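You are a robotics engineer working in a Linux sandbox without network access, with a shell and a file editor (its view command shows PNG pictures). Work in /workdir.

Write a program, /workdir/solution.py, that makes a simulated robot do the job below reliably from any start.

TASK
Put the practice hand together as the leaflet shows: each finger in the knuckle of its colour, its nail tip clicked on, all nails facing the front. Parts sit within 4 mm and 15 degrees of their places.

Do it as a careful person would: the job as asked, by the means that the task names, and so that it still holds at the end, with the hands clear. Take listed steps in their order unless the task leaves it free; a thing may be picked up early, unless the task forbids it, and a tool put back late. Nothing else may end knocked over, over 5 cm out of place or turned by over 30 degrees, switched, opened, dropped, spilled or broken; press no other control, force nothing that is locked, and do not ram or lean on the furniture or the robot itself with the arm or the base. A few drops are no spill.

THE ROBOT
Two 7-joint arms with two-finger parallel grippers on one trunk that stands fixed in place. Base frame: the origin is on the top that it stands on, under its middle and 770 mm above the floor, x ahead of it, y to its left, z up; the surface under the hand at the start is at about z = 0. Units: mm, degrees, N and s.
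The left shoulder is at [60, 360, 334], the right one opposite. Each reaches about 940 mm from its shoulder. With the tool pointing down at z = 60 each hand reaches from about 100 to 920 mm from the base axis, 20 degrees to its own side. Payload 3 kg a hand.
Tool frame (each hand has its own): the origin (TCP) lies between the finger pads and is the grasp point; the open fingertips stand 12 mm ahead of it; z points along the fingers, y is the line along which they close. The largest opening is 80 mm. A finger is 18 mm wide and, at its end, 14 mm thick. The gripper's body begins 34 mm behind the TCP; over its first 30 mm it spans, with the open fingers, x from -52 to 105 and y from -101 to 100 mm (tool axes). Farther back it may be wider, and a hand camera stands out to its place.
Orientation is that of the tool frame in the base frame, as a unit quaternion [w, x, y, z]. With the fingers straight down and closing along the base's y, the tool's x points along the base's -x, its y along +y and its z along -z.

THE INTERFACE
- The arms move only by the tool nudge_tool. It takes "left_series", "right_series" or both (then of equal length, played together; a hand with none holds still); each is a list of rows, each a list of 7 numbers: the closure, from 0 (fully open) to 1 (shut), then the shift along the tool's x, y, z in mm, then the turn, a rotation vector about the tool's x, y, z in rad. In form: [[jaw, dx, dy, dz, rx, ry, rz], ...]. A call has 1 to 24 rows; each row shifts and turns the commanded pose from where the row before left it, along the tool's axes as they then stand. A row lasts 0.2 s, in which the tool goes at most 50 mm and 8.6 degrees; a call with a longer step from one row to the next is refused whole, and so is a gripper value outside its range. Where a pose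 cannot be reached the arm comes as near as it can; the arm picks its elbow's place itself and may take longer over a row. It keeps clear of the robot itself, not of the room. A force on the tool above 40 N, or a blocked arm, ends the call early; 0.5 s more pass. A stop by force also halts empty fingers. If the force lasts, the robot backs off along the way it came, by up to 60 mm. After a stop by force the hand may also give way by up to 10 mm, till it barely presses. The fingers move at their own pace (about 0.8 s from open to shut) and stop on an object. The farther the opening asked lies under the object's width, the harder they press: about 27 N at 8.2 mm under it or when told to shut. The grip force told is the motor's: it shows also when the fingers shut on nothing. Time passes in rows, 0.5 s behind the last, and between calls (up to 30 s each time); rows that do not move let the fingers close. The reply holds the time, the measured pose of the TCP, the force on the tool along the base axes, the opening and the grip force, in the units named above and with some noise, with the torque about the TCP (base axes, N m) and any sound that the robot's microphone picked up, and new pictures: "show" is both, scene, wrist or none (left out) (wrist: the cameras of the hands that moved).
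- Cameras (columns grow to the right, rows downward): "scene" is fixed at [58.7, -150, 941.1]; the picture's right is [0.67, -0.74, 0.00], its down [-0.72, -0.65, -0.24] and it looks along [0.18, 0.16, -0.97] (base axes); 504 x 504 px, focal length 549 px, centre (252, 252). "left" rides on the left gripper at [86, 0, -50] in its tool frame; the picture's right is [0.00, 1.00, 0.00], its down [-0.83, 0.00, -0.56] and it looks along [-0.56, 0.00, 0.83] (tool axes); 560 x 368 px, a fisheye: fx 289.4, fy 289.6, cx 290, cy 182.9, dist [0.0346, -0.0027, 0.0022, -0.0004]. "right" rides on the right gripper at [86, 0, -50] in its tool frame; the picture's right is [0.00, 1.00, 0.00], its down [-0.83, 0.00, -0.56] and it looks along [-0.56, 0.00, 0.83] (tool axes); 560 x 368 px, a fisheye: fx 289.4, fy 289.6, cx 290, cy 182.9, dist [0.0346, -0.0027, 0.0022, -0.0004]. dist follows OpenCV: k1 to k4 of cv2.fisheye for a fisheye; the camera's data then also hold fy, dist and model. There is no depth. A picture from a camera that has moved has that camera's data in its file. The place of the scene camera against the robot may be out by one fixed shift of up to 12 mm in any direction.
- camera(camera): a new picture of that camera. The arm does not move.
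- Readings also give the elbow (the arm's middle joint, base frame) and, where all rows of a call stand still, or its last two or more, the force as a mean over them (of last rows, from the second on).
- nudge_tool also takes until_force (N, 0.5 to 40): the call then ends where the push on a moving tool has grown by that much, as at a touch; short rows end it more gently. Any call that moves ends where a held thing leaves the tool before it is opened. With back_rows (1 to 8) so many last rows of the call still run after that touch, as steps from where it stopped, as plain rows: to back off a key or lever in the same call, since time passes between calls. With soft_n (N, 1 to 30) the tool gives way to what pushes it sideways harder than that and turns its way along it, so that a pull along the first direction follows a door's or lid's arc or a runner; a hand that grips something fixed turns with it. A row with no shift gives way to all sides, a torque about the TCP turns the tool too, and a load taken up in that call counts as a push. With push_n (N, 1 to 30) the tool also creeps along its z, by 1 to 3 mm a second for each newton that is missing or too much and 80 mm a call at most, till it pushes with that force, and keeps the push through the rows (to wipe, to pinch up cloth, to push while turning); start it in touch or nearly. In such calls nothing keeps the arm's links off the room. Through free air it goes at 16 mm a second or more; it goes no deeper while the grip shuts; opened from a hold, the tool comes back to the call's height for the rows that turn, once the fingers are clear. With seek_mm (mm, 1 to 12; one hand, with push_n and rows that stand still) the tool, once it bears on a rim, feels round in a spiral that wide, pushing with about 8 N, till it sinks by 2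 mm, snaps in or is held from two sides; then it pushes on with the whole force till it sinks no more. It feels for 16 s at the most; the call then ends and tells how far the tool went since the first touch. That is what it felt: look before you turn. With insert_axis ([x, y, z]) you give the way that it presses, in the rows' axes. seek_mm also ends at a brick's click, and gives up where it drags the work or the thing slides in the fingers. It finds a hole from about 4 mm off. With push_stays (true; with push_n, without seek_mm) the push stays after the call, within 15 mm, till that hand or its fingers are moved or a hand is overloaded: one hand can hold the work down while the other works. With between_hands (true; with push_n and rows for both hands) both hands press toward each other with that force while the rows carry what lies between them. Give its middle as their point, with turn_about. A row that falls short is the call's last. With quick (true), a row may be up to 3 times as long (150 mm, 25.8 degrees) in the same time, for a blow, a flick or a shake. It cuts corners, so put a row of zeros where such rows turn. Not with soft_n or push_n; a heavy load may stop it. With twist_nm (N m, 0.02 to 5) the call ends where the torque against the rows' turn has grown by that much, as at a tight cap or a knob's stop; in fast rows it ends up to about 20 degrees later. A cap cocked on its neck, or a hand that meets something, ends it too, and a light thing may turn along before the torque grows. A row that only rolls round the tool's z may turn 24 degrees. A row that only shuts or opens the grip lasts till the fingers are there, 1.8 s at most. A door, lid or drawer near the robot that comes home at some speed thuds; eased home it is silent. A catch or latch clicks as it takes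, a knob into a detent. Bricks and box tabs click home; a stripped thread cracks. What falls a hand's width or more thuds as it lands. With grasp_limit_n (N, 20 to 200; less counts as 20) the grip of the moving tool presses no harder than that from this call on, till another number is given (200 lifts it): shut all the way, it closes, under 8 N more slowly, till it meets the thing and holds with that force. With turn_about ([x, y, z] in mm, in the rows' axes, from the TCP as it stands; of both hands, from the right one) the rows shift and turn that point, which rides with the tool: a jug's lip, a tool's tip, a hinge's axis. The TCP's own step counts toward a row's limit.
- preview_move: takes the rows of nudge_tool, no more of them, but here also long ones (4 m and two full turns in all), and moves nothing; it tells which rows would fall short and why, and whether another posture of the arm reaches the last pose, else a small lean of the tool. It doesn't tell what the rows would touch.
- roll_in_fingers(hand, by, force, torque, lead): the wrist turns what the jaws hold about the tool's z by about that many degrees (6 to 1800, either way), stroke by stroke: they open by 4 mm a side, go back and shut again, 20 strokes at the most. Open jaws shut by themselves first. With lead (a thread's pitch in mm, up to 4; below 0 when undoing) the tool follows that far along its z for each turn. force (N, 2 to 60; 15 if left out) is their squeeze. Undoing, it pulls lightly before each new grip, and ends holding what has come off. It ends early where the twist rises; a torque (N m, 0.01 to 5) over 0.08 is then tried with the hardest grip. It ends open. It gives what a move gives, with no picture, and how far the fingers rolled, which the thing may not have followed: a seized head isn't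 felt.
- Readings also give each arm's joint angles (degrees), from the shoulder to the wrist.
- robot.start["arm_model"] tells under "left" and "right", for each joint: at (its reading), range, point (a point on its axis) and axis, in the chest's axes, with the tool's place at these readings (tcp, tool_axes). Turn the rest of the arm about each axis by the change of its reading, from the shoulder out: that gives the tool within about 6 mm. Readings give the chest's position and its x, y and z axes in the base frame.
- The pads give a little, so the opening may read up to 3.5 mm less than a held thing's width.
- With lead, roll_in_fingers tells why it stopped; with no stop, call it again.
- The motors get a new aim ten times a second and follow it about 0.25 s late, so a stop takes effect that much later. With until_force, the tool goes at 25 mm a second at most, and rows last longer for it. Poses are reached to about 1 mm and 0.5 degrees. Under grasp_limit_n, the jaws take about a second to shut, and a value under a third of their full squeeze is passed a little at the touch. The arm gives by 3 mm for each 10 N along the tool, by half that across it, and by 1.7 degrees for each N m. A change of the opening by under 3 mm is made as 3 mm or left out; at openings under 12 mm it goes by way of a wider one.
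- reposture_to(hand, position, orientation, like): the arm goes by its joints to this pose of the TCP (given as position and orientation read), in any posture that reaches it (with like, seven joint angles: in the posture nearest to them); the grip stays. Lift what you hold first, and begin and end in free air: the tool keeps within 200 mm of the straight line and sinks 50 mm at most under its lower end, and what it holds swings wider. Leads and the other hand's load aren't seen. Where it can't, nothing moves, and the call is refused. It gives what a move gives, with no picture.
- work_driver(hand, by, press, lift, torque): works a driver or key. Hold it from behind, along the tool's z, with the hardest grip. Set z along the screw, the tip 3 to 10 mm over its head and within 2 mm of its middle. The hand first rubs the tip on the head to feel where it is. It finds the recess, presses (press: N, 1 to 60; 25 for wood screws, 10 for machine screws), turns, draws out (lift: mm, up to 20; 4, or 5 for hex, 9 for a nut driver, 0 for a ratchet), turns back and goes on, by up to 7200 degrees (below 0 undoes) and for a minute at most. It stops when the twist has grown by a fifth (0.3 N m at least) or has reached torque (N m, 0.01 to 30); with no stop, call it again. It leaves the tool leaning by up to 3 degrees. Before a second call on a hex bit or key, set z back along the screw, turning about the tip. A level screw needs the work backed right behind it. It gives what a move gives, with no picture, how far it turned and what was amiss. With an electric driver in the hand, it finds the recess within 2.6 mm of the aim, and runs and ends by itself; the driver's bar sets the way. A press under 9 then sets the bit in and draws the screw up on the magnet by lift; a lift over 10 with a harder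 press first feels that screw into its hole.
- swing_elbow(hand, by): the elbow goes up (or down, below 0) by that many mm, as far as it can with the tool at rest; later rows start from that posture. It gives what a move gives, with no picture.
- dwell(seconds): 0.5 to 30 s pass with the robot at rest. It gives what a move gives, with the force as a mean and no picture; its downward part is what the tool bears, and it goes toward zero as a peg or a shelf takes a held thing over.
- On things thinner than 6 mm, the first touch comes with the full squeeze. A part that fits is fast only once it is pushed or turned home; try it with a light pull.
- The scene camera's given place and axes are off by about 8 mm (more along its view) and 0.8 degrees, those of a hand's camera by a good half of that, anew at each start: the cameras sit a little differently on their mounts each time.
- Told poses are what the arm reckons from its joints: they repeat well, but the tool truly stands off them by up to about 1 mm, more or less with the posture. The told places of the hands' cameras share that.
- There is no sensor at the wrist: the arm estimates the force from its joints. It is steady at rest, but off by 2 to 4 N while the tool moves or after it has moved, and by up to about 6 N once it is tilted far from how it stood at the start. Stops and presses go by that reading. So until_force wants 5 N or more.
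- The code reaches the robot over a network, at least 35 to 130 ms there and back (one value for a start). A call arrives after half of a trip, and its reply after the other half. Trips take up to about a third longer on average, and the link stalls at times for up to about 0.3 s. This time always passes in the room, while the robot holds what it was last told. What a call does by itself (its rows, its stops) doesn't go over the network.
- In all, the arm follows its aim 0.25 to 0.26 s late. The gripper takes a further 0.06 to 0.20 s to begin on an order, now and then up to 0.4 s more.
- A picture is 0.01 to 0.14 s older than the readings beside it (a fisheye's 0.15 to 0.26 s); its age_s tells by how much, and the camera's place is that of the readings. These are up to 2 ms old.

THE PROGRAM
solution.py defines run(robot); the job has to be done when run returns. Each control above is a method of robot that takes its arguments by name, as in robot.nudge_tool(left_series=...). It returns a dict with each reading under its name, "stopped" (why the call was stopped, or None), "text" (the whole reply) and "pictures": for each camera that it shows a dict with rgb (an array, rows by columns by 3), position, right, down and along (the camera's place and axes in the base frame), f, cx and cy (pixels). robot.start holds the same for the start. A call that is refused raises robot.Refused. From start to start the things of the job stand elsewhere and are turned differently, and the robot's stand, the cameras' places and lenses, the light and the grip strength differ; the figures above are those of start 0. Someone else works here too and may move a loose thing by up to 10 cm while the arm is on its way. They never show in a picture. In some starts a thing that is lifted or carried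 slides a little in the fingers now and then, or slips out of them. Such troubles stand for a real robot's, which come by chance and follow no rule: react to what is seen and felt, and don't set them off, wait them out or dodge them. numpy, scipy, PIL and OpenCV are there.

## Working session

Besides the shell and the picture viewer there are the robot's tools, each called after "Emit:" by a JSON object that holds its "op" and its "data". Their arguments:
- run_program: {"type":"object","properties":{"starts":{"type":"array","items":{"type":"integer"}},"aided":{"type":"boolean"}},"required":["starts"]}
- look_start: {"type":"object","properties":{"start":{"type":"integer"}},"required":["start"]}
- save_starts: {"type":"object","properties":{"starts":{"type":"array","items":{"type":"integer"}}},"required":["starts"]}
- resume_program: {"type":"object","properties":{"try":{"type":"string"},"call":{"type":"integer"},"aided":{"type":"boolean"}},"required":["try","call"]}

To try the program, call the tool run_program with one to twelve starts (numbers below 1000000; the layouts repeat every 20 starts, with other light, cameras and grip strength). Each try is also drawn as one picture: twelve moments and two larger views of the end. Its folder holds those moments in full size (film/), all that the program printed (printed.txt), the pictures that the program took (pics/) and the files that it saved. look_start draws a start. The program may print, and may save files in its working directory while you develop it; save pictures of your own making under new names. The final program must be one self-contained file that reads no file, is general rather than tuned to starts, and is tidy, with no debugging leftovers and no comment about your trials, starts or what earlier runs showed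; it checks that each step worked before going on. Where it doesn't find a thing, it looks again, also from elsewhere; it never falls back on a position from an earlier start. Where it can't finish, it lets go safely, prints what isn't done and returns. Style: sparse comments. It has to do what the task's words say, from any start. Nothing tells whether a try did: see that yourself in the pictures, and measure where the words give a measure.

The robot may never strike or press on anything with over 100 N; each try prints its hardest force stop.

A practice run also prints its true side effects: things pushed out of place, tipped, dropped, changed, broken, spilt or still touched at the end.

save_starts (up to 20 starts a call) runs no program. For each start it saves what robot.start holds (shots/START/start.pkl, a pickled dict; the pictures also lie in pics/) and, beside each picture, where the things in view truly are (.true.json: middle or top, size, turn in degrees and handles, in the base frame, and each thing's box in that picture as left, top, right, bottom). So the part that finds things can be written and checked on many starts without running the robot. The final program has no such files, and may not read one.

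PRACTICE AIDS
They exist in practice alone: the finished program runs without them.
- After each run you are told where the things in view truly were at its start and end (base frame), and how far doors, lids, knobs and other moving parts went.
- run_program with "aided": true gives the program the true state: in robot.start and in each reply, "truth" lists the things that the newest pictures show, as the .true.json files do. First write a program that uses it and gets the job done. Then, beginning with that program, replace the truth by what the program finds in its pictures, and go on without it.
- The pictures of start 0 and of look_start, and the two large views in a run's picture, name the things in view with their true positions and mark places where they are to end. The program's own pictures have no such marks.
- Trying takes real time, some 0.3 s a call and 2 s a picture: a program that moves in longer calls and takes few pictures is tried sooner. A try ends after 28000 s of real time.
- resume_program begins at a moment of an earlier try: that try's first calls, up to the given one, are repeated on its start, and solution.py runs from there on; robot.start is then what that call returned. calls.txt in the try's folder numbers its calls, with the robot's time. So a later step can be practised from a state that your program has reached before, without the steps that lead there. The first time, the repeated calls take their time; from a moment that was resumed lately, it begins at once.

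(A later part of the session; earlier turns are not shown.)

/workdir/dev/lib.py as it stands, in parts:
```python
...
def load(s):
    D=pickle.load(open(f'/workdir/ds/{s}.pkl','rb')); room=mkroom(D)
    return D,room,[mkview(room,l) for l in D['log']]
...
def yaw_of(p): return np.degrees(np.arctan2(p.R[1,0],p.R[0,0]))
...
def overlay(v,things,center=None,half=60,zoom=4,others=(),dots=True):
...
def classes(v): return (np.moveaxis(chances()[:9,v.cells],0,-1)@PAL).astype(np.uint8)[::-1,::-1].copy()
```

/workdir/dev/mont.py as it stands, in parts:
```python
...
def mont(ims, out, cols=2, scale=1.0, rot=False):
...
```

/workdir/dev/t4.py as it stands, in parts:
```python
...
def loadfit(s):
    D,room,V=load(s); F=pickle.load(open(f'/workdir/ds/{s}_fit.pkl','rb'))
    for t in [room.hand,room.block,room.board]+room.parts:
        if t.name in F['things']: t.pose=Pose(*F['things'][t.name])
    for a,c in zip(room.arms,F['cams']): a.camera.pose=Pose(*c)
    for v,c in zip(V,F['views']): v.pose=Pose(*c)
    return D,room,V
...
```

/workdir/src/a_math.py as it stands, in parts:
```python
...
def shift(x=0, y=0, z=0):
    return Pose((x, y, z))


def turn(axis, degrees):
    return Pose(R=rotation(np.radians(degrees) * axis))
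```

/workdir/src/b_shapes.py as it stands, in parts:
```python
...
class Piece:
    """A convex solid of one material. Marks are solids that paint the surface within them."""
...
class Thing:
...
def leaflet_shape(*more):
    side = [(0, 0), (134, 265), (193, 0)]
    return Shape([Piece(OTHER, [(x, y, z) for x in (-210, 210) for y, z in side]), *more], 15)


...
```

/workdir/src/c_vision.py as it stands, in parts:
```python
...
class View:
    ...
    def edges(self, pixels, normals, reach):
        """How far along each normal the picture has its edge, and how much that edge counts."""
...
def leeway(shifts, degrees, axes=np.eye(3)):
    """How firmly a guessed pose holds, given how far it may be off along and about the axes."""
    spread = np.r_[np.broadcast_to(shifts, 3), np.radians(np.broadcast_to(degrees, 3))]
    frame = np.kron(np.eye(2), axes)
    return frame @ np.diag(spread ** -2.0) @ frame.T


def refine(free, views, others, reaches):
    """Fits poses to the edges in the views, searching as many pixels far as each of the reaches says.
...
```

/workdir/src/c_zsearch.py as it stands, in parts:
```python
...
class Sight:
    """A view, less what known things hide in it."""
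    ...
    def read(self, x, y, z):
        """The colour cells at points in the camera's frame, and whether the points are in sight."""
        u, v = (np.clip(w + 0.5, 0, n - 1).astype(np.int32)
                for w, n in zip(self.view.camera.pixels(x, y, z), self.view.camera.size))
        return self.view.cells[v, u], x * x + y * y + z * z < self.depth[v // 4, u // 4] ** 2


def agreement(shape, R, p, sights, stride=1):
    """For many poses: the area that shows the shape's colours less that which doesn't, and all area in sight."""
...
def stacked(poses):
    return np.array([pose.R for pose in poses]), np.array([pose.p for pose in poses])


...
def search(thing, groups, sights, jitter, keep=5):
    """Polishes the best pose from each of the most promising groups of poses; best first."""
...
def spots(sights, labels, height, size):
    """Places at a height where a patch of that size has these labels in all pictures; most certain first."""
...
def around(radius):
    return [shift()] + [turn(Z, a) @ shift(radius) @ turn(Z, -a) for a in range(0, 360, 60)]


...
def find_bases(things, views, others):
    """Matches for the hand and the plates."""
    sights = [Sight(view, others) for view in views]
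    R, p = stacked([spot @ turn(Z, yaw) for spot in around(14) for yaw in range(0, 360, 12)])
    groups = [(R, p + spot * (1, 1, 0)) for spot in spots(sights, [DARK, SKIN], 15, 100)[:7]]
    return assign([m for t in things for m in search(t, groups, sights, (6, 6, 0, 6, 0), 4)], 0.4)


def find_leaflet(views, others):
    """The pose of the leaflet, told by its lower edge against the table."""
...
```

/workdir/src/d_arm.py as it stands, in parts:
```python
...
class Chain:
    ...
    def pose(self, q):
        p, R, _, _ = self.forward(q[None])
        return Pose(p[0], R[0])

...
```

```bash
cd /workdir && cat src/d_arm.py src/e_room.py
```

```text
# Arms: kinematics and moves.

DOWN = turn(Y, 180)
JOINT_MARGIN = np.radians([8, 6, 8, 5, 10, 8, 10])
LINK_RADII = np.array([74, 70, 66, 66, 66, 66, 66, 64, 64, 64, 64, 62, 55, 50, 56, 58, 55, 55, 62.0])
TRUNK_LINKS = 6


class Trouble(Exception):
    """A step did not go as planned."""


class Chain:
    """The joints of one arm. Postures come in rows, many at a time."""

    def __init__(self, start, side):
        model = start["arm_model"][side]
        chest = Pose(start["chest position"], np.array(start["chest axes"]).T)
        self.zero, self.limits = np.radians(model["at"]), np.radians(model["range"])
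        self.points, self.axes = chest(model["point"]), unit(model["axis"]) @ chest.R.T
        self.tool = chest @ Pose(model["tcp"], Rotation.from_matrix(np.array(model["tool_axes"]).T).as_matrix())
        self.shoulder = self.points[1]

    def forward(self, q):
        R, t = np.tile(np.eye(3), (len(q), 1, 1)), np.zeros((len(q), 3))
        points, axes = [], []
        for i in range(7):
            points.append(R @ self.points[i] + t)
            axes.append(R @ self.axes[i])
            R = R @ turns(self.axes[i], q[:, i] - self.zero[i])
            t = points[-1] - R @ self.points[i]
        return R @ self.tool.p + t, R @ self.tool.R, np.stack(points, 1), np.stack(axes, 1)

    def pose(self, q):
        p, R, _, _ = self.forward(q[None])
        return Pose(p[0], R[0])

    def converge(self, pose, q, rounds, elbow=None):
        """Damped least squares from the postures q; tells which of them arrive."""
        q = q.copy()
        for _ in range(rounds):
            p, R, points, axes = self.forward(q)
            error = np.c_[(pose.p - p) / 300, Rotation.from_matrix(pose.R @ R.transpose(0, 2, 1)).as_rotvec()]
            J = np.concatenate([np.cross(axes, p[:, None] - points) / 300, axes], axis=2)
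            arrived = np.linalg.norm(error, axis=1) < 2e-3
            if elbow is not None:
                pull = np.cross(axes, points[:, 3:4] - points) * (np.arange(7) < 3)[:, None]
                J, error = np.concatenate([J, pull / 2000], axis=2), np.c_[error, (elbow - points[:, 3]) / 2000]
            elif arrived.all():
                break
            step = np.linalg.solve(J @ J.transpose(0, 2, 1) + 2e-4 * np.eye(7), J @ error[..., None])[..., 0]
            q += step / np.maximum(1, np.abs(step).max(1, keepdims=True) / 0.4)
            q[:, :6] = np.clip(q[:, :6], self.limits[:6, 0], self.limits[:6, 1])
        return q, arrived

    def slack(self, q):
        return (np.minimum(q - self.limits[:, 0], self.limits[:, 1] - q) - JOINT_MARGIN).min(-1)

    def postures(self, pose):
        """Postures that reach the pose, each with a measure of its awkwardness, best first."""
        reach = pose((0, 0, -207)) - self.shoulder
        side = unit(np.cross(Z, reach))
        up = unit(np.cross(reach, side))
        swing, twist = np.radians(list(itertools.product((0, -20, 20, -40, 40, -60, 60), (0, -100, 100)))).T
        elbow = self.shoulder + 0.4 * reach + 300 * (np.outer(np.cos(swing), up) + np.outer(np.sin(swing), side))
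        q = np.tile([np.arctan2(reach[1], reach[0]) * self.axes[0, 2], -0.3, 0, 2.1, 0, 1.1, 0], (len(swing), 1))
        q[:, 4] = twist
        q, arrived = self.converge(pose, self.converge(pose, q, 22, elbow)[0], 8)
        middle = self.limits[6].mean()
        q[:, 6] = (q[:, 6] - middle + np.pi) % (2 * np.pi) - np.pi + middle
        cost = np.abs(swing) + 0.3 * np.abs(q[:, 2]) + 0.3 * np.abs(q[:, 4]) + 4 * np.maximum(0, 0.2 - self.slack(q))
        found = []
        for i in np.argsort(cost):
            if arrived[i] and self.slack(q[i]) > 0 and all(np.abs(q[i] - other).max() > 0.1 for _, other in found):
                found.append((cost[i], q[i]))
        return found

    def follow(self, q, poses):
        """The postures that straight moves through the poses lead to, or None."""
        path, least = [], min(0, self.slack(q)) - 0.02
        for pose in poses:
            q, arrived = self.converge(pose, q.reshape(1, 7), 8)
            if not arrived[0] or self.slack(q[0]) < least:
                return None
            path.append(q[0])
        return path

    def spheres(self, q):
        """The middles of spheres, with LINK_RADII, that cover the links."""
        p, R, points, axes = (a[0] for a in self.forward(q[None]))
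        shoulder, upper, elbow, wrist = points[1:5]
        along = axes[4] * np.sign(axes[4] @ (wrist - elbow))
        inward = axes[5] * -np.sign(shoulder[1])
        return np.array(
            [shoulder - h * Z for h in (305, 260, 190, 110)]
            + [shoulder + s * axes[1] for s in (-58, 58)]
            + [shoulder + f * (upper - shoulder) for f in (0.4, 0.75)]
            + [elbow + s * axes[3] for s in (-55, 55)]
            + [wrist - d * along + s * inward for d, s in ((370, 0), (270, 0), (180, 45), (90, 75), (0, 75), (0, 0))]
            + [p - d * R[:, 2] for d in (240, 190, 140)])


def between(a, b, step=25.0, degrees=8.0):
    """Poses along the straight move from a to b, ending with b."""
    d = a.step_to(b)
    n = int(np.ceil(max(1e-6, norm(d[:3]) / step, np.degrees(norm(d[3:])) / degrees)))
    return [a.nudged(d * k / n) for k in range(1, n + 1)]


class Arm:
    def __init__(self, robot, side):
        self.robot, self.side = robot, side
        self.chain = Chain(robot.start, side)
        self.read(robot.start)
        self.aim, self.jaw = self.pose, 1 - self.opening / 80
        self.camera = Camera(robot.start["pictures"][side], self.pose)
        self.load, self.hold = None, None

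    def read(self, reply):
        w, x, y, z = reply[self.side + "_orientation"]
        self.pose = Pose(reply[self.side + "_position"], Rotation.from_quat([x, y, z, w]).as_matrix())
        self.q = np.radians(reply[self.side + "_joint angles"])
        self.opening = reply[self.side + "_opening"]
        self.force = np.array(reply[self.side + "_force"])
        self.stopped, self.text = reply["stopped"], reply["text"]

    def gripper(self, pose=None, opening=None):
        return Thing("gripper", gripper_shape(round(self.opening if opening is None else opening)), pose or self.pose)

    def play(self, rows, **options):
        rows = [[float(np.clip(self.jaw, 0, 1)), *map(float, row)] for row in rows]
        self.read(self.robot.nudge_tool(**{self.side + "_series": rows}, **options))

    def line(self, goal, step=45.0, settle=1, **options):
        """Moves straight to the goal; tells whether it got there without a stop."""
        poses = [self.aim] + between(self.aim, goal, step) + [goal] * settle
        for i in range(0, len(poses) - 1, 24):
            leg = poses[i:i + 25]
            self.play([a.step_to(b) for a, b in zip(leg, leg[1:])], **options)
            if "lies on the row's line" in self.text:
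                way = unit(goal.p - leg[0].p)
                self.aim = Pose(leg[0].p + way * (way @ (self.pose.p - leg[0].p)), goal.R)
                return False
            if self.stopped or "out of reach" in self.text:
                self.aim = self.pose
                return False
            self.aim = leg[-1]
        return True

    def go(self, goal, step=45.0, **options):
        if not self.line(goal, step, **options):
            raise Trouble(f"the {self.side} arm was stopped: {self.stopped or 'out of reach'}")

    def swing(self, q, goal):
        x, y, z, w = Rotation.from_matrix(goal.R).as_quat().tolist()
        try:
            self.read(self.robot.reposture_to(hand=self.side, position=goal.p.tolist(), orientation=[w, x, y, z],
                                              like=np.degrees(q).tolist()))
        except self.robot.Refused as refusal:
            raise Trouble(f"the {self.side} arm cannot swing there: {refusal}")
        self.aim = self.pose if self.stopped else goal
        if self.stopped:
            raise Trouble(f"the {self.side} arm was stopped: {self.stopped}")

    def jaws(self, opening):
        self.jaw = 1 - opening / 80
        self.play(np.zeros((2, 6)))

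    def look(self):
        return View(self.robot.camera(camera=self.side)["pictures"][self.side], self)


# The room: what stands where, and safe ways through it.

Route = namedtuple("Route", "cost arm q poses")


class Room:
    def __init__(self, robot):
        self.arms = [Arm(robot, "left"), Arm(robot, "right")]
        self.hand = Thing("practice hand", hand_shape())
        self.block = Thing("finger block", plate_shape(20))
        self.board = Thing("nail tip board", plate_shape(12))
        self.leaflet = Thing("leaflet", leaflet_shape())
        self.fingers = [Part(digit, False) for digit in DIGITS]
        self.tips = [Part(digit, True) for digit in DIGITS]
        self.parts = self.fingers + self.tips
        self.posts = np.array([(25, 0, 40, 85)] + [(5, 0, z, 45) for z in range(130, 1000, 60)]
                              + [(*robot.start["pictures"]["scene"]["position"], 60)], float)
        self.rest = {}
        for arm in self.arms:
            outward = np.sign(arm.chain.shoulder[1])
            pose = Pose(arm.chain.shoulder + (250, 110 * outward, 230)) @ turn(Z, 25 * outward) @ DOWN
            self.rest[arm] = Route(0, arm, arm.chain.postures(pose)[0][1], [pose])

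    def other(self, arm):
        return self.arms[arm is self.arms[0]]

    def things(self, *but):
        """All that is known to stand in the room."""
        every = [self.hand, self.block, self.board, self.leaflet] + self.parts
        held = [arm.load for arm in self.arms]
        return [t for t in every if t.pose is not None and t not in held and t not in but]

    @property
    def cruise_height(self):
        tops = [t.pose(t.shape.corners)[:, 2].max() for t in self.things(self.leaflet)]
        return max(tops + [135]) + 45

    def room_gap(self, tool, things, limit=40.0):
        """The free distance from a gripper or a part to the table and the things."""
        gap = min(limit, tool.pose(tool.shape.corners)[:, 2].min())
        for thing in things:
            gap = thing.gap(tool, gap) if gap > 0 else gap
        return gap

    def arm_gap(self, arm, q, other_q):
        """The free distance from an arm in a posture to the robot itself and the large things."""
        other = self.other(arm)
        mine, theirs = arm.chain.spheres(q), other.chain.spheres(other_q)
        moving, radii = mine[TRUNK_LINKS:], LINK_RADII[TRUNK_LINKS:]
        balls = np.vstack([np.c_[theirs, LINK_RADII], self.posts])
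        gaps = [(np.linalg.norm(moving[:, None] - balls[:, :3], axis=2) - radii[:, None] - balls[:, 3]).min(),
                (moving[:, 2] - radii).min()]
        balls = np.vstack([balls, np.c_[mine, LINK_RADII][:TRUNK_LINKS + 2]])
        gripper = arm.gripper(arm.chain.pose(q), 40)
        gaps.append((cKDTree(gripper.pose(gripper.shape.probes)).query(balls[:, :3])[0] - balls[:, 3]).min())
        for thing in [other.gripper(other.chain.pose(other_q))] + self.things(self.block, self.board, *self.parts):
            gaps.append((thing.shape.gap(thing.pose.inv(moving)) - radii).min())
        return min(gaps)

    def route(self, arm, poses, other_q=None):
        """The best posture from which the arm can pass through the poses, while the other arm rests."""
        other_q = self.rest[self.other(arm)].q if other_q is None else other_q
        way = [p for a, b in zip(poses, poses[1:]) for p in between(a, b, 50, 15)]
        best = None
        for cost, q in arm.chain.postures(poses[0])[:7]:
            if best and best.cost < cost:
                break
            path = arm.chain.follow(q, way)
            if path is not None:
                gap = min(self.arm_gap(arm, step, other_q) for step in [q] + path[::-2])
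                cost += max(0, 1 - gap / 30)
                if gap > 3 and (not best or cost < best.cost):
                    best = Route(cost, arm, q, poses)
        return best

    def raised(self, pose, below=0.0):
        """The pose lifted till the gripper, and what hangs below it, clear all that stands on the table."""
        lowest = min(pose(gripper_shape(80).corners)[:, 2].min(), pose.p[2] - below)
        return Pose(pose.p + Z * max(0, self.cruise_height - lowest), pose.R)

    def is_clear(self, arm, postures, margin):
        other = self.other(arm)
        things = self.things() + [other.gripper()]
        for q in postures:
            pose = arm.chain.pose(q)
            tools = [arm.gripper(pose)] + ([arm.load.at(pose @ arm.hold)] if arm.load else [])
            if self.arm_gap(arm, q, other.q) < 0 or any(self.room_gap(t, things, margin) < margin for t in tools):
                return False
        return True

    def travel(self, route):
        """Brings the arm to the first pose of a route, in the route's posture."""
        arm, goal = route.arm, route.poses[0]
        path = arm.chain.follow(arm.q, between(arm.aim, goal))
        if path and np.abs(path[-1] - route.q).max() < 0.2 and self.is_clear(arm, path, 15):
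            return arm.go(goal)
        arm.go(self.raised(arm.aim, 75 if arm.load else 0), settle=0)
        for q in self.joint_path(arm, route.q):
            arm.swing(q, goal if q is route.q else arm.chain.pose(q))

    def joint_path(self, arm, goal):
        def steps(a, b, size):
            return np.linspace(a, b, 2 + int(np.abs((b - a) * (1, 1, 1, 1, 0.6, 0.6, 0.4)).max() / size))[1:]

        def higher(q, height):
            pose = arm.chain.pose(q)
            return arm.chain.converge(Pose(pose.p + height * Z, pose.R), q[None], 12)[0][0]

        middle, rest = (arm.q + goal) / 2, self.rest[arm].q
        detours = ([], [higher(middle, 80)], [higher(arm.q, 80), higher(goal, 80)],
                   [higher(arm.q, 170), higher(middle, 200), higher(goal, 170)], [higher(arm.q, 100), rest],
                   [higher(arm.q, 100), rest, higher(goal, 150)])
        for detour in detours:
            legs = list(zip([arm.q] + detour, detour + [goal]))
            if all(self.is_clear(arm, steps(a, b, 0.06), 12) for a, b in legs):
                return [q for a, b in legs for q in steps(a, b, 0.7)][:-1] + [goal]
        raise Trouble(f"the {arm.side} arm finds no clear way")

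    def park(self, arm):
        if np.abs(arm.q - self.rest[arm].q).max() > 0.25:
            self.travel(self.rest[arm])

    def take_over(self, route):
        """Parks the other arm and travels."""
        self.park(self.other(route.arm))
        self.travel(route)
```

```bash
cd /workdir && cat dev/lib.py dev/t3.py dev/t4.py dev/t8.py dev/t9.py dev/truth.py dev/e7.py
```

```text
import pickle,glob,sys,time,os
os.environ['OMP_NUM_THREADS']='1'; os.environ['OPENBLAS_NUM_THREADS']='1'
sys.path.insert(0,'/workdir/dev')
from mont import mont
for f in sorted(glob.glob('/workdir/src/*.py')): exec(compile(open(f).read(),f,'exec'))
np.set_printoptions(suppress=True,precision=2,linewidth=200)
class Rb: pass
def mkroom(D):
    r=Rb(); r.start=D['start']; return Room(r)
def mkview(room,l):
    arm=room.arms[l['side']=='right']; keep=arm.pose,arm.opening
    arm.pose=Pose(l['p'],l['R']); arm.opening=l['opening']
    v=View(l['pic'],arm); v.tag=l.get('tag'); v.side=l['side']; arm.pose,arm.opening=keep
    return v
def load(s):
    D=pickle.load(open(f'/workdir/ds/{s}.pkl','rb')); room=mkroom(D)
    return D,room,[mkview(room,l) for l in D['log']]
def ps(p): return '%s %s'%(p.p.round(2),np.degrees(p.rotvec).round(2))
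def yaw_of(p): return np.degrees(np.arctan2(p.R[1,0],p.R[0,0]))
def wrap(a): return (a+180)%360-180
def overlay(v,things,center=None,half=60,zoom=4,others=(),dots=True):
    c=np.round(v.project(center)).astype(int) if center is not None else np.array([280,184])
    hx,hy=(half,half) if center is not None else (280,184)
    M=np.array([[zoom,0,-zoom*(c[0]-hx)],[0,zoom,-zoom*(c[1]-hy)]],float)
    im=cv2.warpAffine(np.ascontiguousarray(v.rgb[...,::-1]),M,(int(2*hx*zoom),int(2*hy*zoom)),flags=cv2.INTER_CUBIC)
    for t in things:
        o=v.outline(t,[x for x in list(things)+list(others) if x is not t])
        if o:
            for u in o.pixels:
                x,y=np.round(M@np.r_[u,1]).astype(int); k=2 if zoom>2 else 1
                if 0<=x<im.shape[1]-1 and 0<=y<im.shape[0]-1: im[y:y+k,x:x+k]=(255,255,0)
    return im[::-1,::-1].copy()
def label(im,text):
    cv2.putText(im,text,(3,im.shape[0]-6),0,0.45,(255,255,255),1); return im
PAL=np.array([(0,110,170),(190,190,255),(255,255,255),(70,70,70),(0,0,255),(0,255,255),(0,255,0),(255,80,0),(255,0,200)],float)
def classes(v): return (np.moveaxis(chances()[:9,v.cells],0,-1)@PAL).astype(np.uint8)[::-1,::-1].copy()
from lib import *
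def truthfit(s):
    D,room,V=load(s); T=D['truth']
    big=[t for t in (room.hand,room.block,room.board) if t.name in T]
    for t in big: t.pose=shift(*T[t.name]['centre'][:2])@turn(Z,T[t.name]['yaw'])
    up=[]
    for p in room.parts:
        c=T[p.name]['centre']
        if p.is_tip and c[2]>29: p.pose=shift(c[0],c[1],12)@turn(Z,T[p.name]['yaw']); up.append(p)
        if not p.is_tip and c[2]>20: p.pose=shift(c[0],c[1],20 if c[2]>27 else 14.3)@turn(Z,T[p.name]['yaw']); up.append(p)
    free={t:leeway((5,5,.5),(.1,.1,3)) for t in big if t is not room.hand}
    free.update({a.camera:leeway(4,.6) for a in room.arms})
    t0=time.time()
    refine(free,V,[],(10,5))
    free[room.hand]=leeway((5,5,.5),(.1,.1,3))
    free.update({v:leeway(.3,.06) for v in V})
    m=refine(free,V,up,(4,2,2))
    print(s,'met %.2f'%m,'t %.1f'%(time.time()-t0),[ps(a.camera.told.inv@a.camera.pose) for a in room.arms])
    print('   ',[(t.pose.p-[*T[t.name]['centre'][:2],0]).round(1).tolist()+[round(float(wrap(yaw_of(t.pose)-T[t.name]['yaw'])),1)] for t in big],'verr',np.std([v.told.step_to(v.pose)[:3] for v in V],0))
    for p in up:
        refine({p:leeway((2,2,.5),(.5,.5,2))},[v for v in V if v.tag!='over'] or V,[t for t in big+up if t is not p],(2,2))
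    return D,room,V,big,up
if __name__=='__main__':
    out={}
    for s in map(int,sys.argv[1:]):
        D,room,V,big,up=truthfit(s)
        out=dict(things={t.name:(t.pose.p,t.pose.R) for t in big+up},cams=[(a.camera.pose.p,a.camera.pose.R) for a in room.arms],views=[(v.pose.p,v.pose.R) for v in V])
        pickle.dump(out,open(f'/workdir/ds/{s}_fit.pkl','wb'))
    mont([overlay(v,big+up,zoom=1.6) for v in V if v.tag in('hand','block','board')][::2][:4],'/workdir/v/a.png',2,1)
from lib import *
def loadfit(s):
    D,room,V=load(s); F=pickle.load(open(f'/workdir/ds/{s}_fit.pkl','rb'))
    for t in [room.hand,room.block,room.board]+room.parts:
        if t.name in F['things']: t.pose=Pose(*F['things'][t.name])
    for a,c in zip(room.arms,F['cams']): a.camera.pose=Pose(*c)
    for v,c in zip(V,F['views']): v.pose=Pose(*c)
    return D,room,V
if __name__=='__main__':
  rng=np.random.default_rng(0); S=[]
  for s in range(20):
    D,room,V=loadfit(s); T=D['truth']
    pieces=[(p,t.pose) for t in room.things() for p in t.shape.pieces]; own=[t.name for t in room.things() for p in t.shape.pieces]
    G=np.stack(np.meshgrid(np.arange(560.),np.arange(368.)),-1).reshape(-1,2)
    for iv,v in enumerate(V):
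        P=pieces+[(p,v.pose) for p in v.gripper.shape.pieces]
        first,mark,depth=v.cast(P,G); lab=np.zeros(len(G),int)
        for i,(p,_) in enumerate(P):
            m=first==i
            lab[m]=np.array([q.label for q in (p,*p.marks)])[mark[m]]
            if i<len(own) and own[i]=='practice hand': lab[m]+=20
            if i<len(own) and own[i].endswith('finger') and p.label>=RED: lab[m]+=10
        r=v.rays(G); g=v.eye.p+r*(-v.eye.p[2]/np.minimum(r[:,2],-1e-3))[:,None]
        ok=(g[:,0]>170)&(g[:,0]<400)&(abs(g[:,1])<400); lab[(lab==0)&~ok]=-1
        for p in room.parts:
            if p.pose is None:
                c=np.array(T[p.name]['centre'])-v.eye.p; lab[(c@c-(r@c)**2<27**2)]=-1
        L=lab.reshape(368,560).astype(np.float32); k=np.ones((3,3)); pure=(cv2.erode(L,k)==cv2.dilate(L,k)).ravel()
        rgb=v.rgb.reshape(-1,3)
        small=cv2.medianBlur(cv2.resize(v.rgb,(140,92),interpolation=cv2.INTER_AREA),15); loc=cv2.resize(small,(560,368)).reshape(-1,3)
        for l in np.unique(lab):
            if l<0: continue
            i=np.flatnonzero((lab==l)&(pure|((l%10>=RED)&(l>10))))
            if len(i): i=rng.choice(i,min(len(i),300),replace=False); S.append(np.c_[np.full((len(i),3),(s,iv,l)),rgb[i],loc[i],G[i]])
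  np.save('/workdir/ds/colours.npy',np.vstack(S))
from lib import *
def survey(s,verbose=True):
    D,room,V=load(s); T=D['truth']; t0=time.time()
    over=[v for v in V if v.tag=='over']
    big=[room.hand,room.block,room.board]
    M=find_bases(big,over,[]); t1=time.time()
    for t in big: t.pose=M[t.name].thing.pose
    def err(t,m=360): return (t.pose.p[:2]-T[t.name]['centre'][:2]).round().tolist()+[round((yaw_of(t.pose)-T[t.name]['yaw']+m/2)%m-m/2)] if t.name in T else None
    print(s,'bases %.1fs'%(t1-t0),[(err(t,360 if t is room.hand else 180),round(float(M[t.name].share),2)) for t in big],end=' ')
    P=find_leaflet(over,big); print('leaf %.1fs'%(time.time()-t1),(P((0,96.5,0))[:2]-T['leaflet']['centre'][:2]).round(),round(yaw_of(P)-T['leaflet']['yaw']))
if __name__=='__main__':
    for s in map(int,sys.argv[1:]): survey(s)
from lib import *
ims=[]
for s,idx in ((1,(0,7,11)),(4,(0,4,12)),(13,(0,5,10)),(19,(0,8,12))):
    D,room,V=load(s)
    ims+=[classes(V[i]) for i in idx]
mont(ims,'/workdir/v/a.png',3,1)
D,room,V=load(1); S=[Sight(v,[]) for v in V if v.tag=='over']
sp=spots(S,[DARK,SKIN],15,100); print(sp)
R, p = stacked([spot @ turn(Z, yaw) for spot in around(14) for yaw in range(0, 360, 12)])
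groups = [(R, p + spot * (1, 1, 0)) for spot in sp[:7]]
for t in (room.hand,room.block,room.board):
    for m in search(t,groups,S,(6,6,0,6,0),4): print(t.name,round(m.score),round(m.share,2),ps(m.thing.pose))
import pickle, time
COL={'red':'thumb','yellow':'index','green':'middle','blue':'ring','purple':'little'}
def short(n):
    w=n.split()
    if w[0] in COL: return COL[w[0]]+' nail tip'
    if n=='practice thumb': return 'thumb finger'
    if w[-1]=='finger': return w[1]+' finger'
    if w[-1]=='leaflet': return 'leaflet'
    return n
class Spy:
    """records truth from every reply"""
    def __init__(s,robot):
        s._r=robot; s.start=robot.start; s.Refused=robot.Refused; s.truth={}; s._up(robot.start)
    def _up(s,o):
        for t in o.get('truth') or []: s.truth[short(t['name'])]=t
        return o
    def __getattr__(s,k):
        f=getattr(s._r,k)
        return lambda **kw: s._up(f(**kw))
def viewpoint(arm,target,dist,yaw,pitch):
    R=turn(Z,yaw)@DOWN@turn(Y,pitch)
    return Pose(np.array(target,float)-R(arm.camera.mount((0,0,dist))),R.R)
def run(robot):
    robot=Spy(robot); room=Room(robot); L,R=room.arms
    def snap(arm,target,dist,yaw,pitch,tag):
        t0=time.time(); TAG[0]=tag
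        p=viewpoint(arm,target,dist,yaw,pitch)
        if room.room_gap(arm.gripper(p),room.things())<20: print('blocked',tag); return
        r=room.route(arm,[p])
        if r is None: print('no route',tag,yaw); return
        try: room.take_over(r)
        except Trouble as e: print(tag,e); return
        arm.play(np.zeros((1,6))); arm.look()
        print(tag,arm.side,p.p.round(),np.degrees(r.q).round(),np.abs(np.degrees(arm.q-r.q)).max().round(1),arm.aim.step_to(arm.pose)[:3].round(1),round(time.time()-t0,1))
    for a in room.arms: a.go(Pose(a.aim.p+[-40,0,max(0,380-a.aim.p[2])],a.aim.R))
    T=robot.truth
    def setup():
        for t in (room.hand,room.block,room.board):
            if t.name in T: t.pose=shift(*T[t.name]['centre'][:2])@turn(Z,T[t.name]['yaw'])
        room.leaflet.pose=shift(*T['leaflet']['centre'][:2])@turn(Z,T['leaflet']['yaw'])@shift(y=-96.5)
    setup()
    for arm,s in ((L,-1),(R,1)):
        snap(arm,(320,0,0),390,0,15,'over')
        snap(arm,(290,230*s,0),330,60*s,15,'over')
        snap(arm,(290,230*s,0),330,150*s,10,'over')
        setup()
        pl=room.board if s<0 else room.block
        c=pl.pose.p+[0,0,25 if s<0 else 45]
        for yaw,pi in ((180,10),(90,15),(0,0)): snap(arm,c,200,yaw*s,pi,'board' if s<0 else 'block')
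        if s>0:
            c=np.array(T['thumb finger']['centre'])
            for yaw,pi in ((0,15),(90,15),(180,10)): snap(arm,c,180,yaw,pi,'thumb')
        snap(arm,room.hand.pose.p+[0,0,115],170,45*s,15,'hand')
    pickle.dump(dict(log=LOG,truth=dict(T),start={k:v for k,v in robot.start.items() if k!='truth'}),open('data.pkl','wb'))
```

```bash
cd /workdir/dev && cat mont.py && cat > t10.py <<'EOF'
from lib import *
D,room,V=load(1)
print([(v.side,v.tag) for v in V])
print(D['truth'])
mont([np.ascontiguousarray(v.rgb[::-1,::-1,::-1]) for v in V if v.tag=='over'],'/workdir/v/a.png',3,1)
EOF
python t10.py
```

```text
import sys, cv2, numpy as np
def mont(ims, out, cols=2, scale=1.0, rot=False):
    ims=[cv2.imread(i) if isinstance(i,str) else i for i in ims]
    if rot: ims=[i[::-1,::-1] for i in ims]
    ims=[cv2.resize(i,None,fx=scale,fy=scale,interpolation=cv2.INTER_CUBIC) for i in ims]
    h=max(i.shape[0] for i in ims); w=max(i.shape[1] for i in ims)
    rows=(len(ims)+cols-1)//cols
    W=np.zeros((rows*h,cols*w,3),np.uint8)
    for k,i in enumerate(ims):
        W[(k//cols)*h:(k//cols)*h+i.shape[0],(k%cols)*w:(k%cols)*w+i.shape[1]]=i
    cv2.imwrite(out,W)
if __name__=='__main__':
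    mont(sys.argv[5:],sys.argv[1],int(sys.argv[2]),float(sys.argv[3]),int(sys.argv[4]))
[('left', 'over'), ('left', 'over'), ('left', 'over'), ('left', 'board'), ('left', 'board'), ('left', 'board'), ('left', 'hand'), ('right', 'over'), ('right', 'over'), ('right', 'over'), ('right', 'block'), ('right', 'block'), ('right', 'block'), ('right', 'hand')]
{'practice hand': {'name': 'practice hand', 'centre': [244.0, -8.0, 66.0], 'size': [150.0, 110.0, 131.0], 'yaw': -105.0, 'tilt': 0, 'foot_top_z': [0.0, 131.0]}, 'thumb finger': {'name': 'practice thumb', 'centre': [346.0, 368.0, 10.0], 'size': [21.0, 21.0, 48.0], 'yaw': -1.0, 'tilt': 89, 'foot_top_z': [-3.0, 23.0]}, 'index finger': {'name': 'practice index finger', 'centre': [329.0, 174.0, 40.0], 'size': [19.0, 19.0, 70.0], 'yaw': -112.0, 'tilt': 0, 'foot_top_z': [6.0, 75.0]}, 'middle finger': {'name': 'practice middle finger', 'centre': [267.0, 259.0, 45.0], 'size': [19.0, 19.0, 80.0], 'yaw': -84.0, 'tilt': 0, 'foot_top_z': [6.0, 85.0]}, 'ring finger': {'name': 'practice ring finger', 'centre': [331.0, 229.0, 42.0], 'size': [19.0, 19.0, 74.0], 'yaw': -67.0, 'tilt': 0, 'foot_top_z': [6.0, 79.0]}, 'little finger': {'name': 'practice little finger', 'centre': [265.0, 203.0, 34.0], 'size': [17.0, 17.0, 57.0], 'yaw': -102.0, 'tilt': 0, 'foot_top_z': [6.0, 63.0]}, 'thumb nail tip': {'name': 'red nail tip', 'centre': [222.0, -195.0, 31.0], 'size': [19.0, 20.0, 38.0], 'yaw': -102.0, 'tilt': 0, 'foot_top_z': [12.0, 50.0]}, 'index nail tip': {'name': 'yellow nail tip', 'centre': [288.0, -220.0, 31.0], 'size': [17.0, 18.0, 38.0], 'yaw': -77.0, 'tilt': 0, 'foot_top_z': [12.0, 50.0]}, 'middle nail tip': {'name': 'green nail tip', 'centre': [225.0, -251.0, 31.0], 'size': [18.0, 18.0, 38.0], 'yaw': -65.0, 'tilt': 0, 'foot_top_z': [12.0,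 50.0]}, 'ring nail tip': {'name': 'blue nail tip', 'centre': [286.0, -165.0, 31.0], 'size': [17.0, 18.0, 38.0], 'yaw': -95.0, 'tilt': 0, 'foot_top_z': [12.0, 50.0]}, 'little nail tip': {'name': 'purple nail tip', 'centre': [291.0, -275.0, 31.0], 'size': [16.0, 16.0, 38.0], 'yaw': -73.0, 'tilt': 0, 'foot_top_z': [12.0, 50.0]}, 'leaflet': {'name': 'practice hand leaflet', 'centre': [614.0, -90.0, 133.0], 'size': [420.0, 193.0, 265.0], 'yaw': -93.0, 'tilt': 0, 'foot_top_z': [0.0, 265.0]}, 'nail tip board': {'name': 'nail tip board', 'centre': [259.0, -221.0, 9.0], 'size': [170.0, 130.0, 17.0], 'yaw': -87.0, 'tilt': 0, 'foot_top_z': [0.0, 17.0]}, 'finger block': {'name': 'finger block', 'centre': [301.0, 230.0, 10.0], 'size': [170.0, 130.0, 20.0], 'yaw': -92.0, 'tilt': 0, 'foot_top_z': [0.0, 20.0]}}
```

View /workdir/v/a.png

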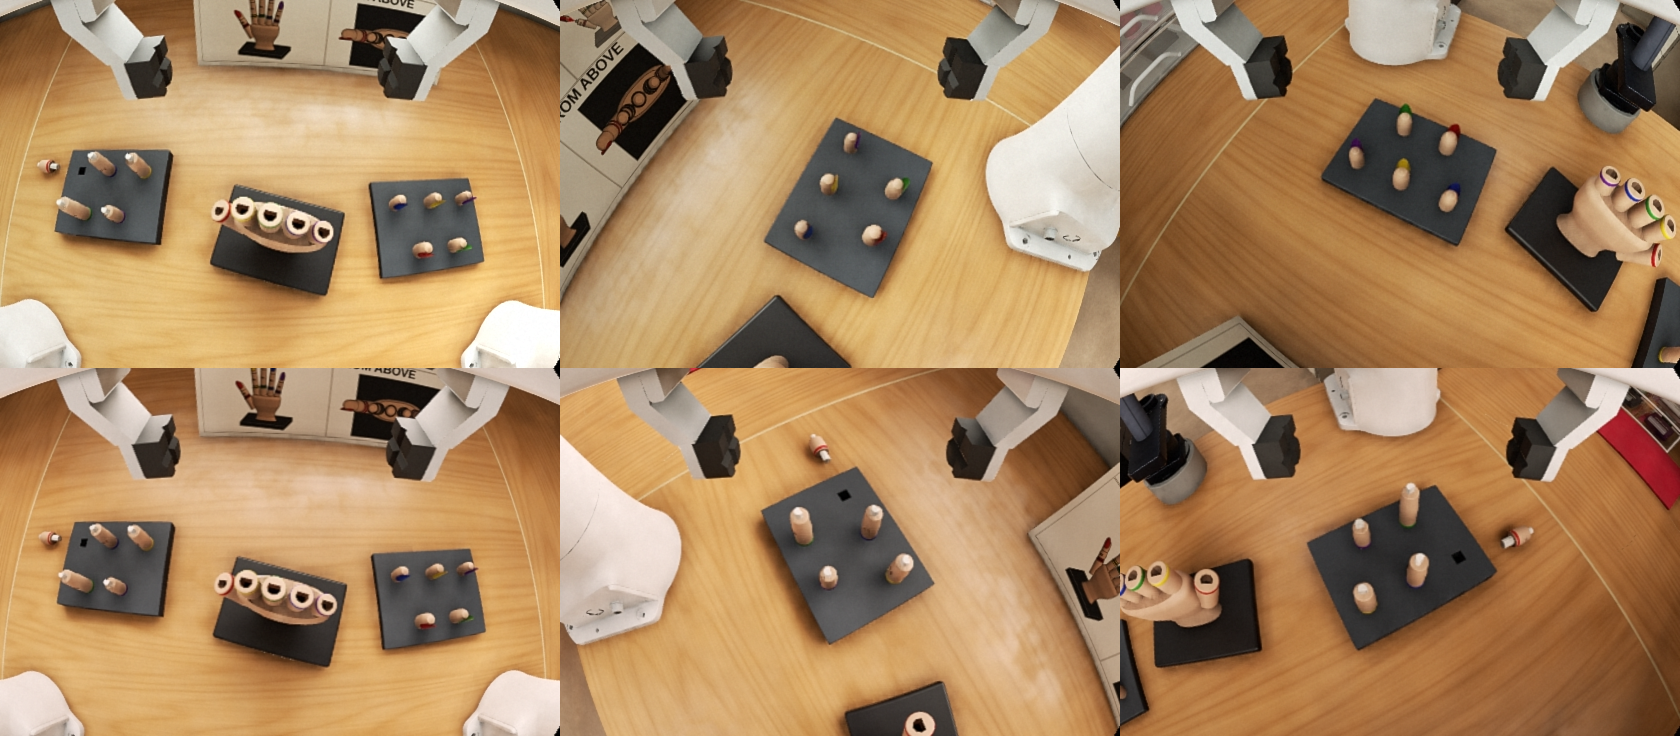

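```bash
cd /workdir/dev && cat > t11.py <<'EOF'
from lib import *
for s in (1,4,13,7):
    D,room,V=load(s); T=D['truth']; S=[Sight(v,[]) for v in V if v.tag=='over']
    sp=spots(S,[DARK,SKIN],15,100); print(s,sp[:,:2].tolist(), [(T[n]['centre'][:2],T[n]['yaw']) for n in ('practice hand','finger block','nail tip board') if n in T])
    R, p = stacked([spot @ turn(Z, yaw) for spot in around(14) for yaw in range(0, 360, 12)])
    groups = [(R, p + spot * (1, 1, 0)) for spot in sp[:7]]
    for t in (room.hand,room.board):
        t0=time.time()
        print('  ',t.name,[(round(m.score/1000),round(float(m.share),2),m.thing.pose.p[:2].round().tolist(),round(yaw_of(m.thing.pose))) for m in search(t,groups,S,(6,6,0,6,0),4)],round(time.time()-t0,1))
    # at truth
    for t in (room.hand,room.block,room.board):
        if t.name not in T: continue
        P=shift(*T[t.name]['centre'][:2])@turn(Z,T[t.name]['yaw'])
        sc,ar=agreement(t.shape,*stacked([P,P@turn(Z,180)]),S); print('     truth',t.name,(sc/1000).round(),(sc/ar).round(2))
EOF
python t11.py
```

```text
1 [[306.0, 243.0], [255.0, -210.0], [237.0, -27.0], [558.0, 21.0], [558.0, -162.0], [417.0, -147.0], [423.0, -60.0]] [([244.0, -8.0], -105.0), ([301.0, 230.0], -92.0), ([259.0, -221.0], -87.0)]
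   practice hand [(21, 0.31, [245.0, -6.0], 76), (14, 0.23, [262.0, -217.0], 95), (8, 0.14, [320.0, 232.0], 57), (-2, -0.07, [593.0, -205.0], -6)] 0.2
   nail tip board [(42, 0.52, [307.0, 227.0], -94), (41, 0.52, [255.0, -220.0], -86), (1, 0.02, [592.0, -205.0], -168), (-18, -0.19, [241.0, -22.0], -95)] 0.1
     truth practice hand [27. 23.] [0.39 0.34]
     truth finger block [35. 36.] [0.43 0.44]
     truth nail tip board [41. 41.] [0.53 0.53]
4 [[282.0, 255.0], [261.0, -240.0], [336.0, 42.0], [558.0, -141.0], [558.0, 30.0]] [([335.0, 29.0], -117.0), ([281.0, 233.0], -83.0), ([269.0, -257.0], -76.0)]
   practice hand [(26, 0.32, [336.0, 29.0], -111), (11, 0.19, [276.0, -256.0], -72), (5, 0.08, [271.0, 233.0], -87), (-1, -0.04, [592.0, -179.0], -23)] 0.2
   nail tip board [(39, 0.5, [270.0, -262.0], 104), (33, 0.41, [279.0, 240.0], -81), (-4, -0.09, [596.0, -169.0], -171), (-24, -0.23, [333.0, 44.0], 71)] 0.0
     truth practice hand [28. 24.] [0.35 0.3 ]
     truth finger block [29. 30.] [0.36 0.36]
     truth nail tip board [39. 38.] [0.51 0.5 ]
13 [[279.0, -216.0], [270.0, 276.0], [255.0, 222.0], [279.0, -6.0], [558.0, -198.0], [558.0, -294.0], [558.0, -21.0]] [([285.0, -8.0], -132.0), ([260.0, 247.0], -102.0), ([282.0, -230.0], -84.0)]
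   practice hand [(36, 0.48, [286.0, -9.0], -132), (14, 0.24, [282.0, -227.0], -80), (13, 0.22, [272.0, 242.0], 71), (11, 0.17, [281.0, 240.0], -101)] 0.2
   nail tip board [(48, 0.61, [261.0, 249.0], 77), (47, 0.59, [262.0, 250.0], -97), (45, 0.56, [287.0, -227.0], 97), (-13, -0.13, [293.0, -3.0], 59)] 0.1
     truth practice hand [35. 31.] [0.46 0.41]
     truth finger block [47. 46.] [0.58 0.57]
     truth nail tip board [43. 43.] [0.55 0.55]
7 [[246.0, -258.0], [225.0, -33.0], [276.0, 192.0], [510.0, -327.0], [468.0, -75.0]] [([230.0, -21.0], -105.0), ([278.0, 236.0], -97.0), ([238.0, -242.0], -85.0)]
   practice hand [(12, 0.31, [235.0, -29.0], -101), (8, 0.17, [248.0, -237.0], 101), (4, 0.22, [299.0, 207.0], 58), (-2, -0.08, [530.0, -323.0], -70)] 0.2
   nail tip board [(27, 0.46, [239.0, -245.0], -85), (6, 0.25, [279.0, 218.0], -171), (-2, -0.05, [537.0, -320.0], 114), (-8, -0.15, [232.0, -26.0], -95)] 0.0
     truth practice hand [13. 11.] [0.34 0.31]
     truth finger block [11. 11.] [0.45 0.46]
     truth nail tip board [26. 27.] [0.45 0.46]
```

```bash
cd /workdir && python - <<'EOF'
import re
s=open('src/c_vision.py').read()
s+='''

def refine_best(guesses, free, views, others, reaches):
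    """Refines from each guess, a dict of poses, and keeps the result that meets most edges."""
    before, results = {item: item.pose for item in free}, []
    for guess in guesses:
        for item, pose in {**before, **guess}.items():
            item.pose = pose
        results.append((refine(free, views, others, reaches), {item: item.pose for item in free}))
    met, poses = max(results, key=lambda result: result[0])
    for item, pose in poses.items():
        item.pose = pose
    return met
'''
open('src/c_vision.py','w').write(s)
s=open('src/c_zsearch.py').read()
s=s.replace("(6, 6, 0, 6, 0), 4)], 0.4)","(6, 6, 0, 6, 0), 4)], 0.15)")
open('src/c_zsearch.py','w').write(s)
EOF
cd dev && cat > t8.py <<'EOF'
from lib import *
import lib
_r=refine
def survey(s,verbose=True):
    D,room,V=load(s); T=D['truth']; t0=time.time()
    over=[v for v in V if v.tag=='over']
    hand,block,board=big=[room.hand,room.block,room.board]
    M=find_bases(big,over,[])
    for t in big: t.pose=M[t.name].thing.pose
    def err(t,m=360): return (t.pose.p[:2]-T[t.name]['centre'][:2]).round().tolist()+[round((yaw_of(t.pose)-T[t.name]['yaw']+m/2)%m-m/2)] if t.name in T else None
    mets=[]
    def spy(*a):
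        m=_r(*a); mets.append(round(float(m),2)); return m
    lib.refine=spy
    flat=leeway((8,8,.3),(.1,.1,5)); cams={a.camera:leeway(4,.6) for a in room.arms}
    refine_best([{},{block:board.pose,board:block.pose}],{block:flat,board:flat,**cams},over,[],(12,8,4,2))
    refine_best([{},{hand:hand.pose@turn(Z,180)}],{hand:flat},over,[],(10,6,3,2))
    refine({hand:flat,block:flat,board:flat,**cams},over,[],(3,2)) 
    t1=time.time()
    print(s,'%.1fs'%(t1-t0),mets,[(err(t,360 if t is room.hand else 180),round(float(M[t.name].share),2)) for t in big],end=' ')
    P=find_leaflet(over,big); print('leaf %.1fs'%(time.time()-t1),(P((0,96.5,0))[:2]-T['leaflet']['centre'][:2]).round(),round(yaw_of(P)-T['leaflet']['yaw']))
    lib.refine=_r
    room.leaflet.pose=P
    return D,room,V
if __name__=='__main__':
    for s in map(int,sys.argv[1:]): survey(s)
EOF
(python t8.py 0 1 2 3 4 5 6 7 8 9 > /tmp/a.txt 2>&1 &  python t8.py 10 11 12 13 14 15 16 17 18 19 > /tmp/b.txt 2>&1; wait); cat /tmp/a.txt /tmp/b.txt
```

```text
0 1.3s [0.55, 0.84, 0.8, 0.3] [([0.0, 0.0, 0], 0.5), ([-0.0, -0.0, 0], 0.48), ([-0.0, 1.0, 0], 0.57)] leaf 0.1s [-4. -3.] 0
1 1.2s [0.66, 0.84, 0.28, 0.85] [([1.0, 0.0, 0], 0.31), ([1.0, 1.0, 0], 0.47), ([0.0, -1.0, 0], 0.52)] leaf 0.1s [-17.  14.] -10
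2 1.3s [0.59, 0.71, 0.57, 0.25] [([-1.0, -1.0, 0], 0.5), ([1.0, -1.0, 0], 0.47), ([-1.0, -2.0, 0], 0.61)] leaf 0.1s [-2. -2.] 0
3 1.2s [0.62, 0.89, 0.74, 0.31] [([0.0, -0.0, 0], 0.43), ([-1.0, -0.0, 0], 0.44), ([-1.0, 0.0, 0], 0.51)] leaf 0.1s [-2. -8.] -2
4 1.3s [0.81, 0.66, 0.8, 0.3] [([1.0, 1.0, 0], 0.32), ([0.0, -0.0, 0], 0.36), ([1.0, -1.0, 0], 0.5)] Traceback (most recent call last):
  File "/workdir/dev/t8.py", line 26, in <module>
    for s in map(int,sys.argv[1:]): survey(s)
                                    ~~~~~~^^^
  File "/workdir/dev/t8.py", line 21, in survey
    P=find_leaflet(over,big); print('leaf %.1fs'%(time.time()-t1),(P((0,96.5,0))[:2]-T['leaflet']['centre'][:2]).round(),round(yaw_of(P)-T['leaflet']['yaw']))
                                                                   ~^^^^^^^^^^^^
TypeError: 'NoneType' object is not callable
10 1.3s [0.58, 0.9, 0.29, 0.9] [([-0.0, 0.0, 0], 0.48), ([-0.0, 1.0, 0], 0.48), ([-1.0, 0.0, 0], 0.61)] Traceback (most recent call last):
  File "/workdir/dev/t8.py", line 26, in <module>
    for s in map(int,sys.argv[1:]): survey(s)
                                    ~~~~~~^^^
  File "/workdir/dev/t8.py", line 21, in survey
    P=find_leaflet(over,big); print('leaf %.1fs'%(time.time()-t1),(P((0,96.5,0))[:2]-T['leaflet']['centre'][:2]).round(),round(yaw_of(P)-T['leaflet']['yaw']))
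                                                                   ~^^^^^^^^^^^^
TypeError: 'NoneType' object is not callable
```

```bash
cd /workdir/dev && cat > t12.py <<'EOF'
from t4 import *
ims=[]
for s in (1,4,10):
    D,room,V=loadfit(s); T=D['truth']
    room.leaflet.pose=shift(*T['leaflet']['centre'][:2])@turn(Z,T['leaflet']['yaw'])@shift(y=-96.5)
    over=[v for v in V if v.tag=='over']
    ims+=[overlay(over[0],[room.leaflet],zoom=1),classes(over[0]),classes(over[4])]
    edge = Thing("leaflet", leaflet_shape(Piece(WOOD, box((-230, 230), (-70, 0), (0, 0.5)))))
    S=[Sight(v,[room.hand,room.block,room.board]) for v in over]
    print(s,[np.round(agreement(edge.shape,*stacked([room.leaflet.pose]),[x])).ravel().tolist() for x in S])
mont(ims,'/workdir/v/a.png',3,1)
EOF
python t12.py
```

```text
1 [[36566.0, 55150.0], [31565.0, 54151.0], [11700.0, 13666.0], [39985.0, 57801.0], [28474.0, 38133.0], [0.0, 0.0]]
4 [[34603.0, 55727.0], [22174.0, 45731.0], [7699.0, 10544.0], [39366.0, 58694.0], [26310.0, 35901.0], [0.0, 0.0]]
10 [[30174.0, 45323.0], [39065.0, 52206.0], [11197.0, 15641.0], [27027.0, 42749.0], [16309.0, 26071.0], [0.0, 0.0]]
```

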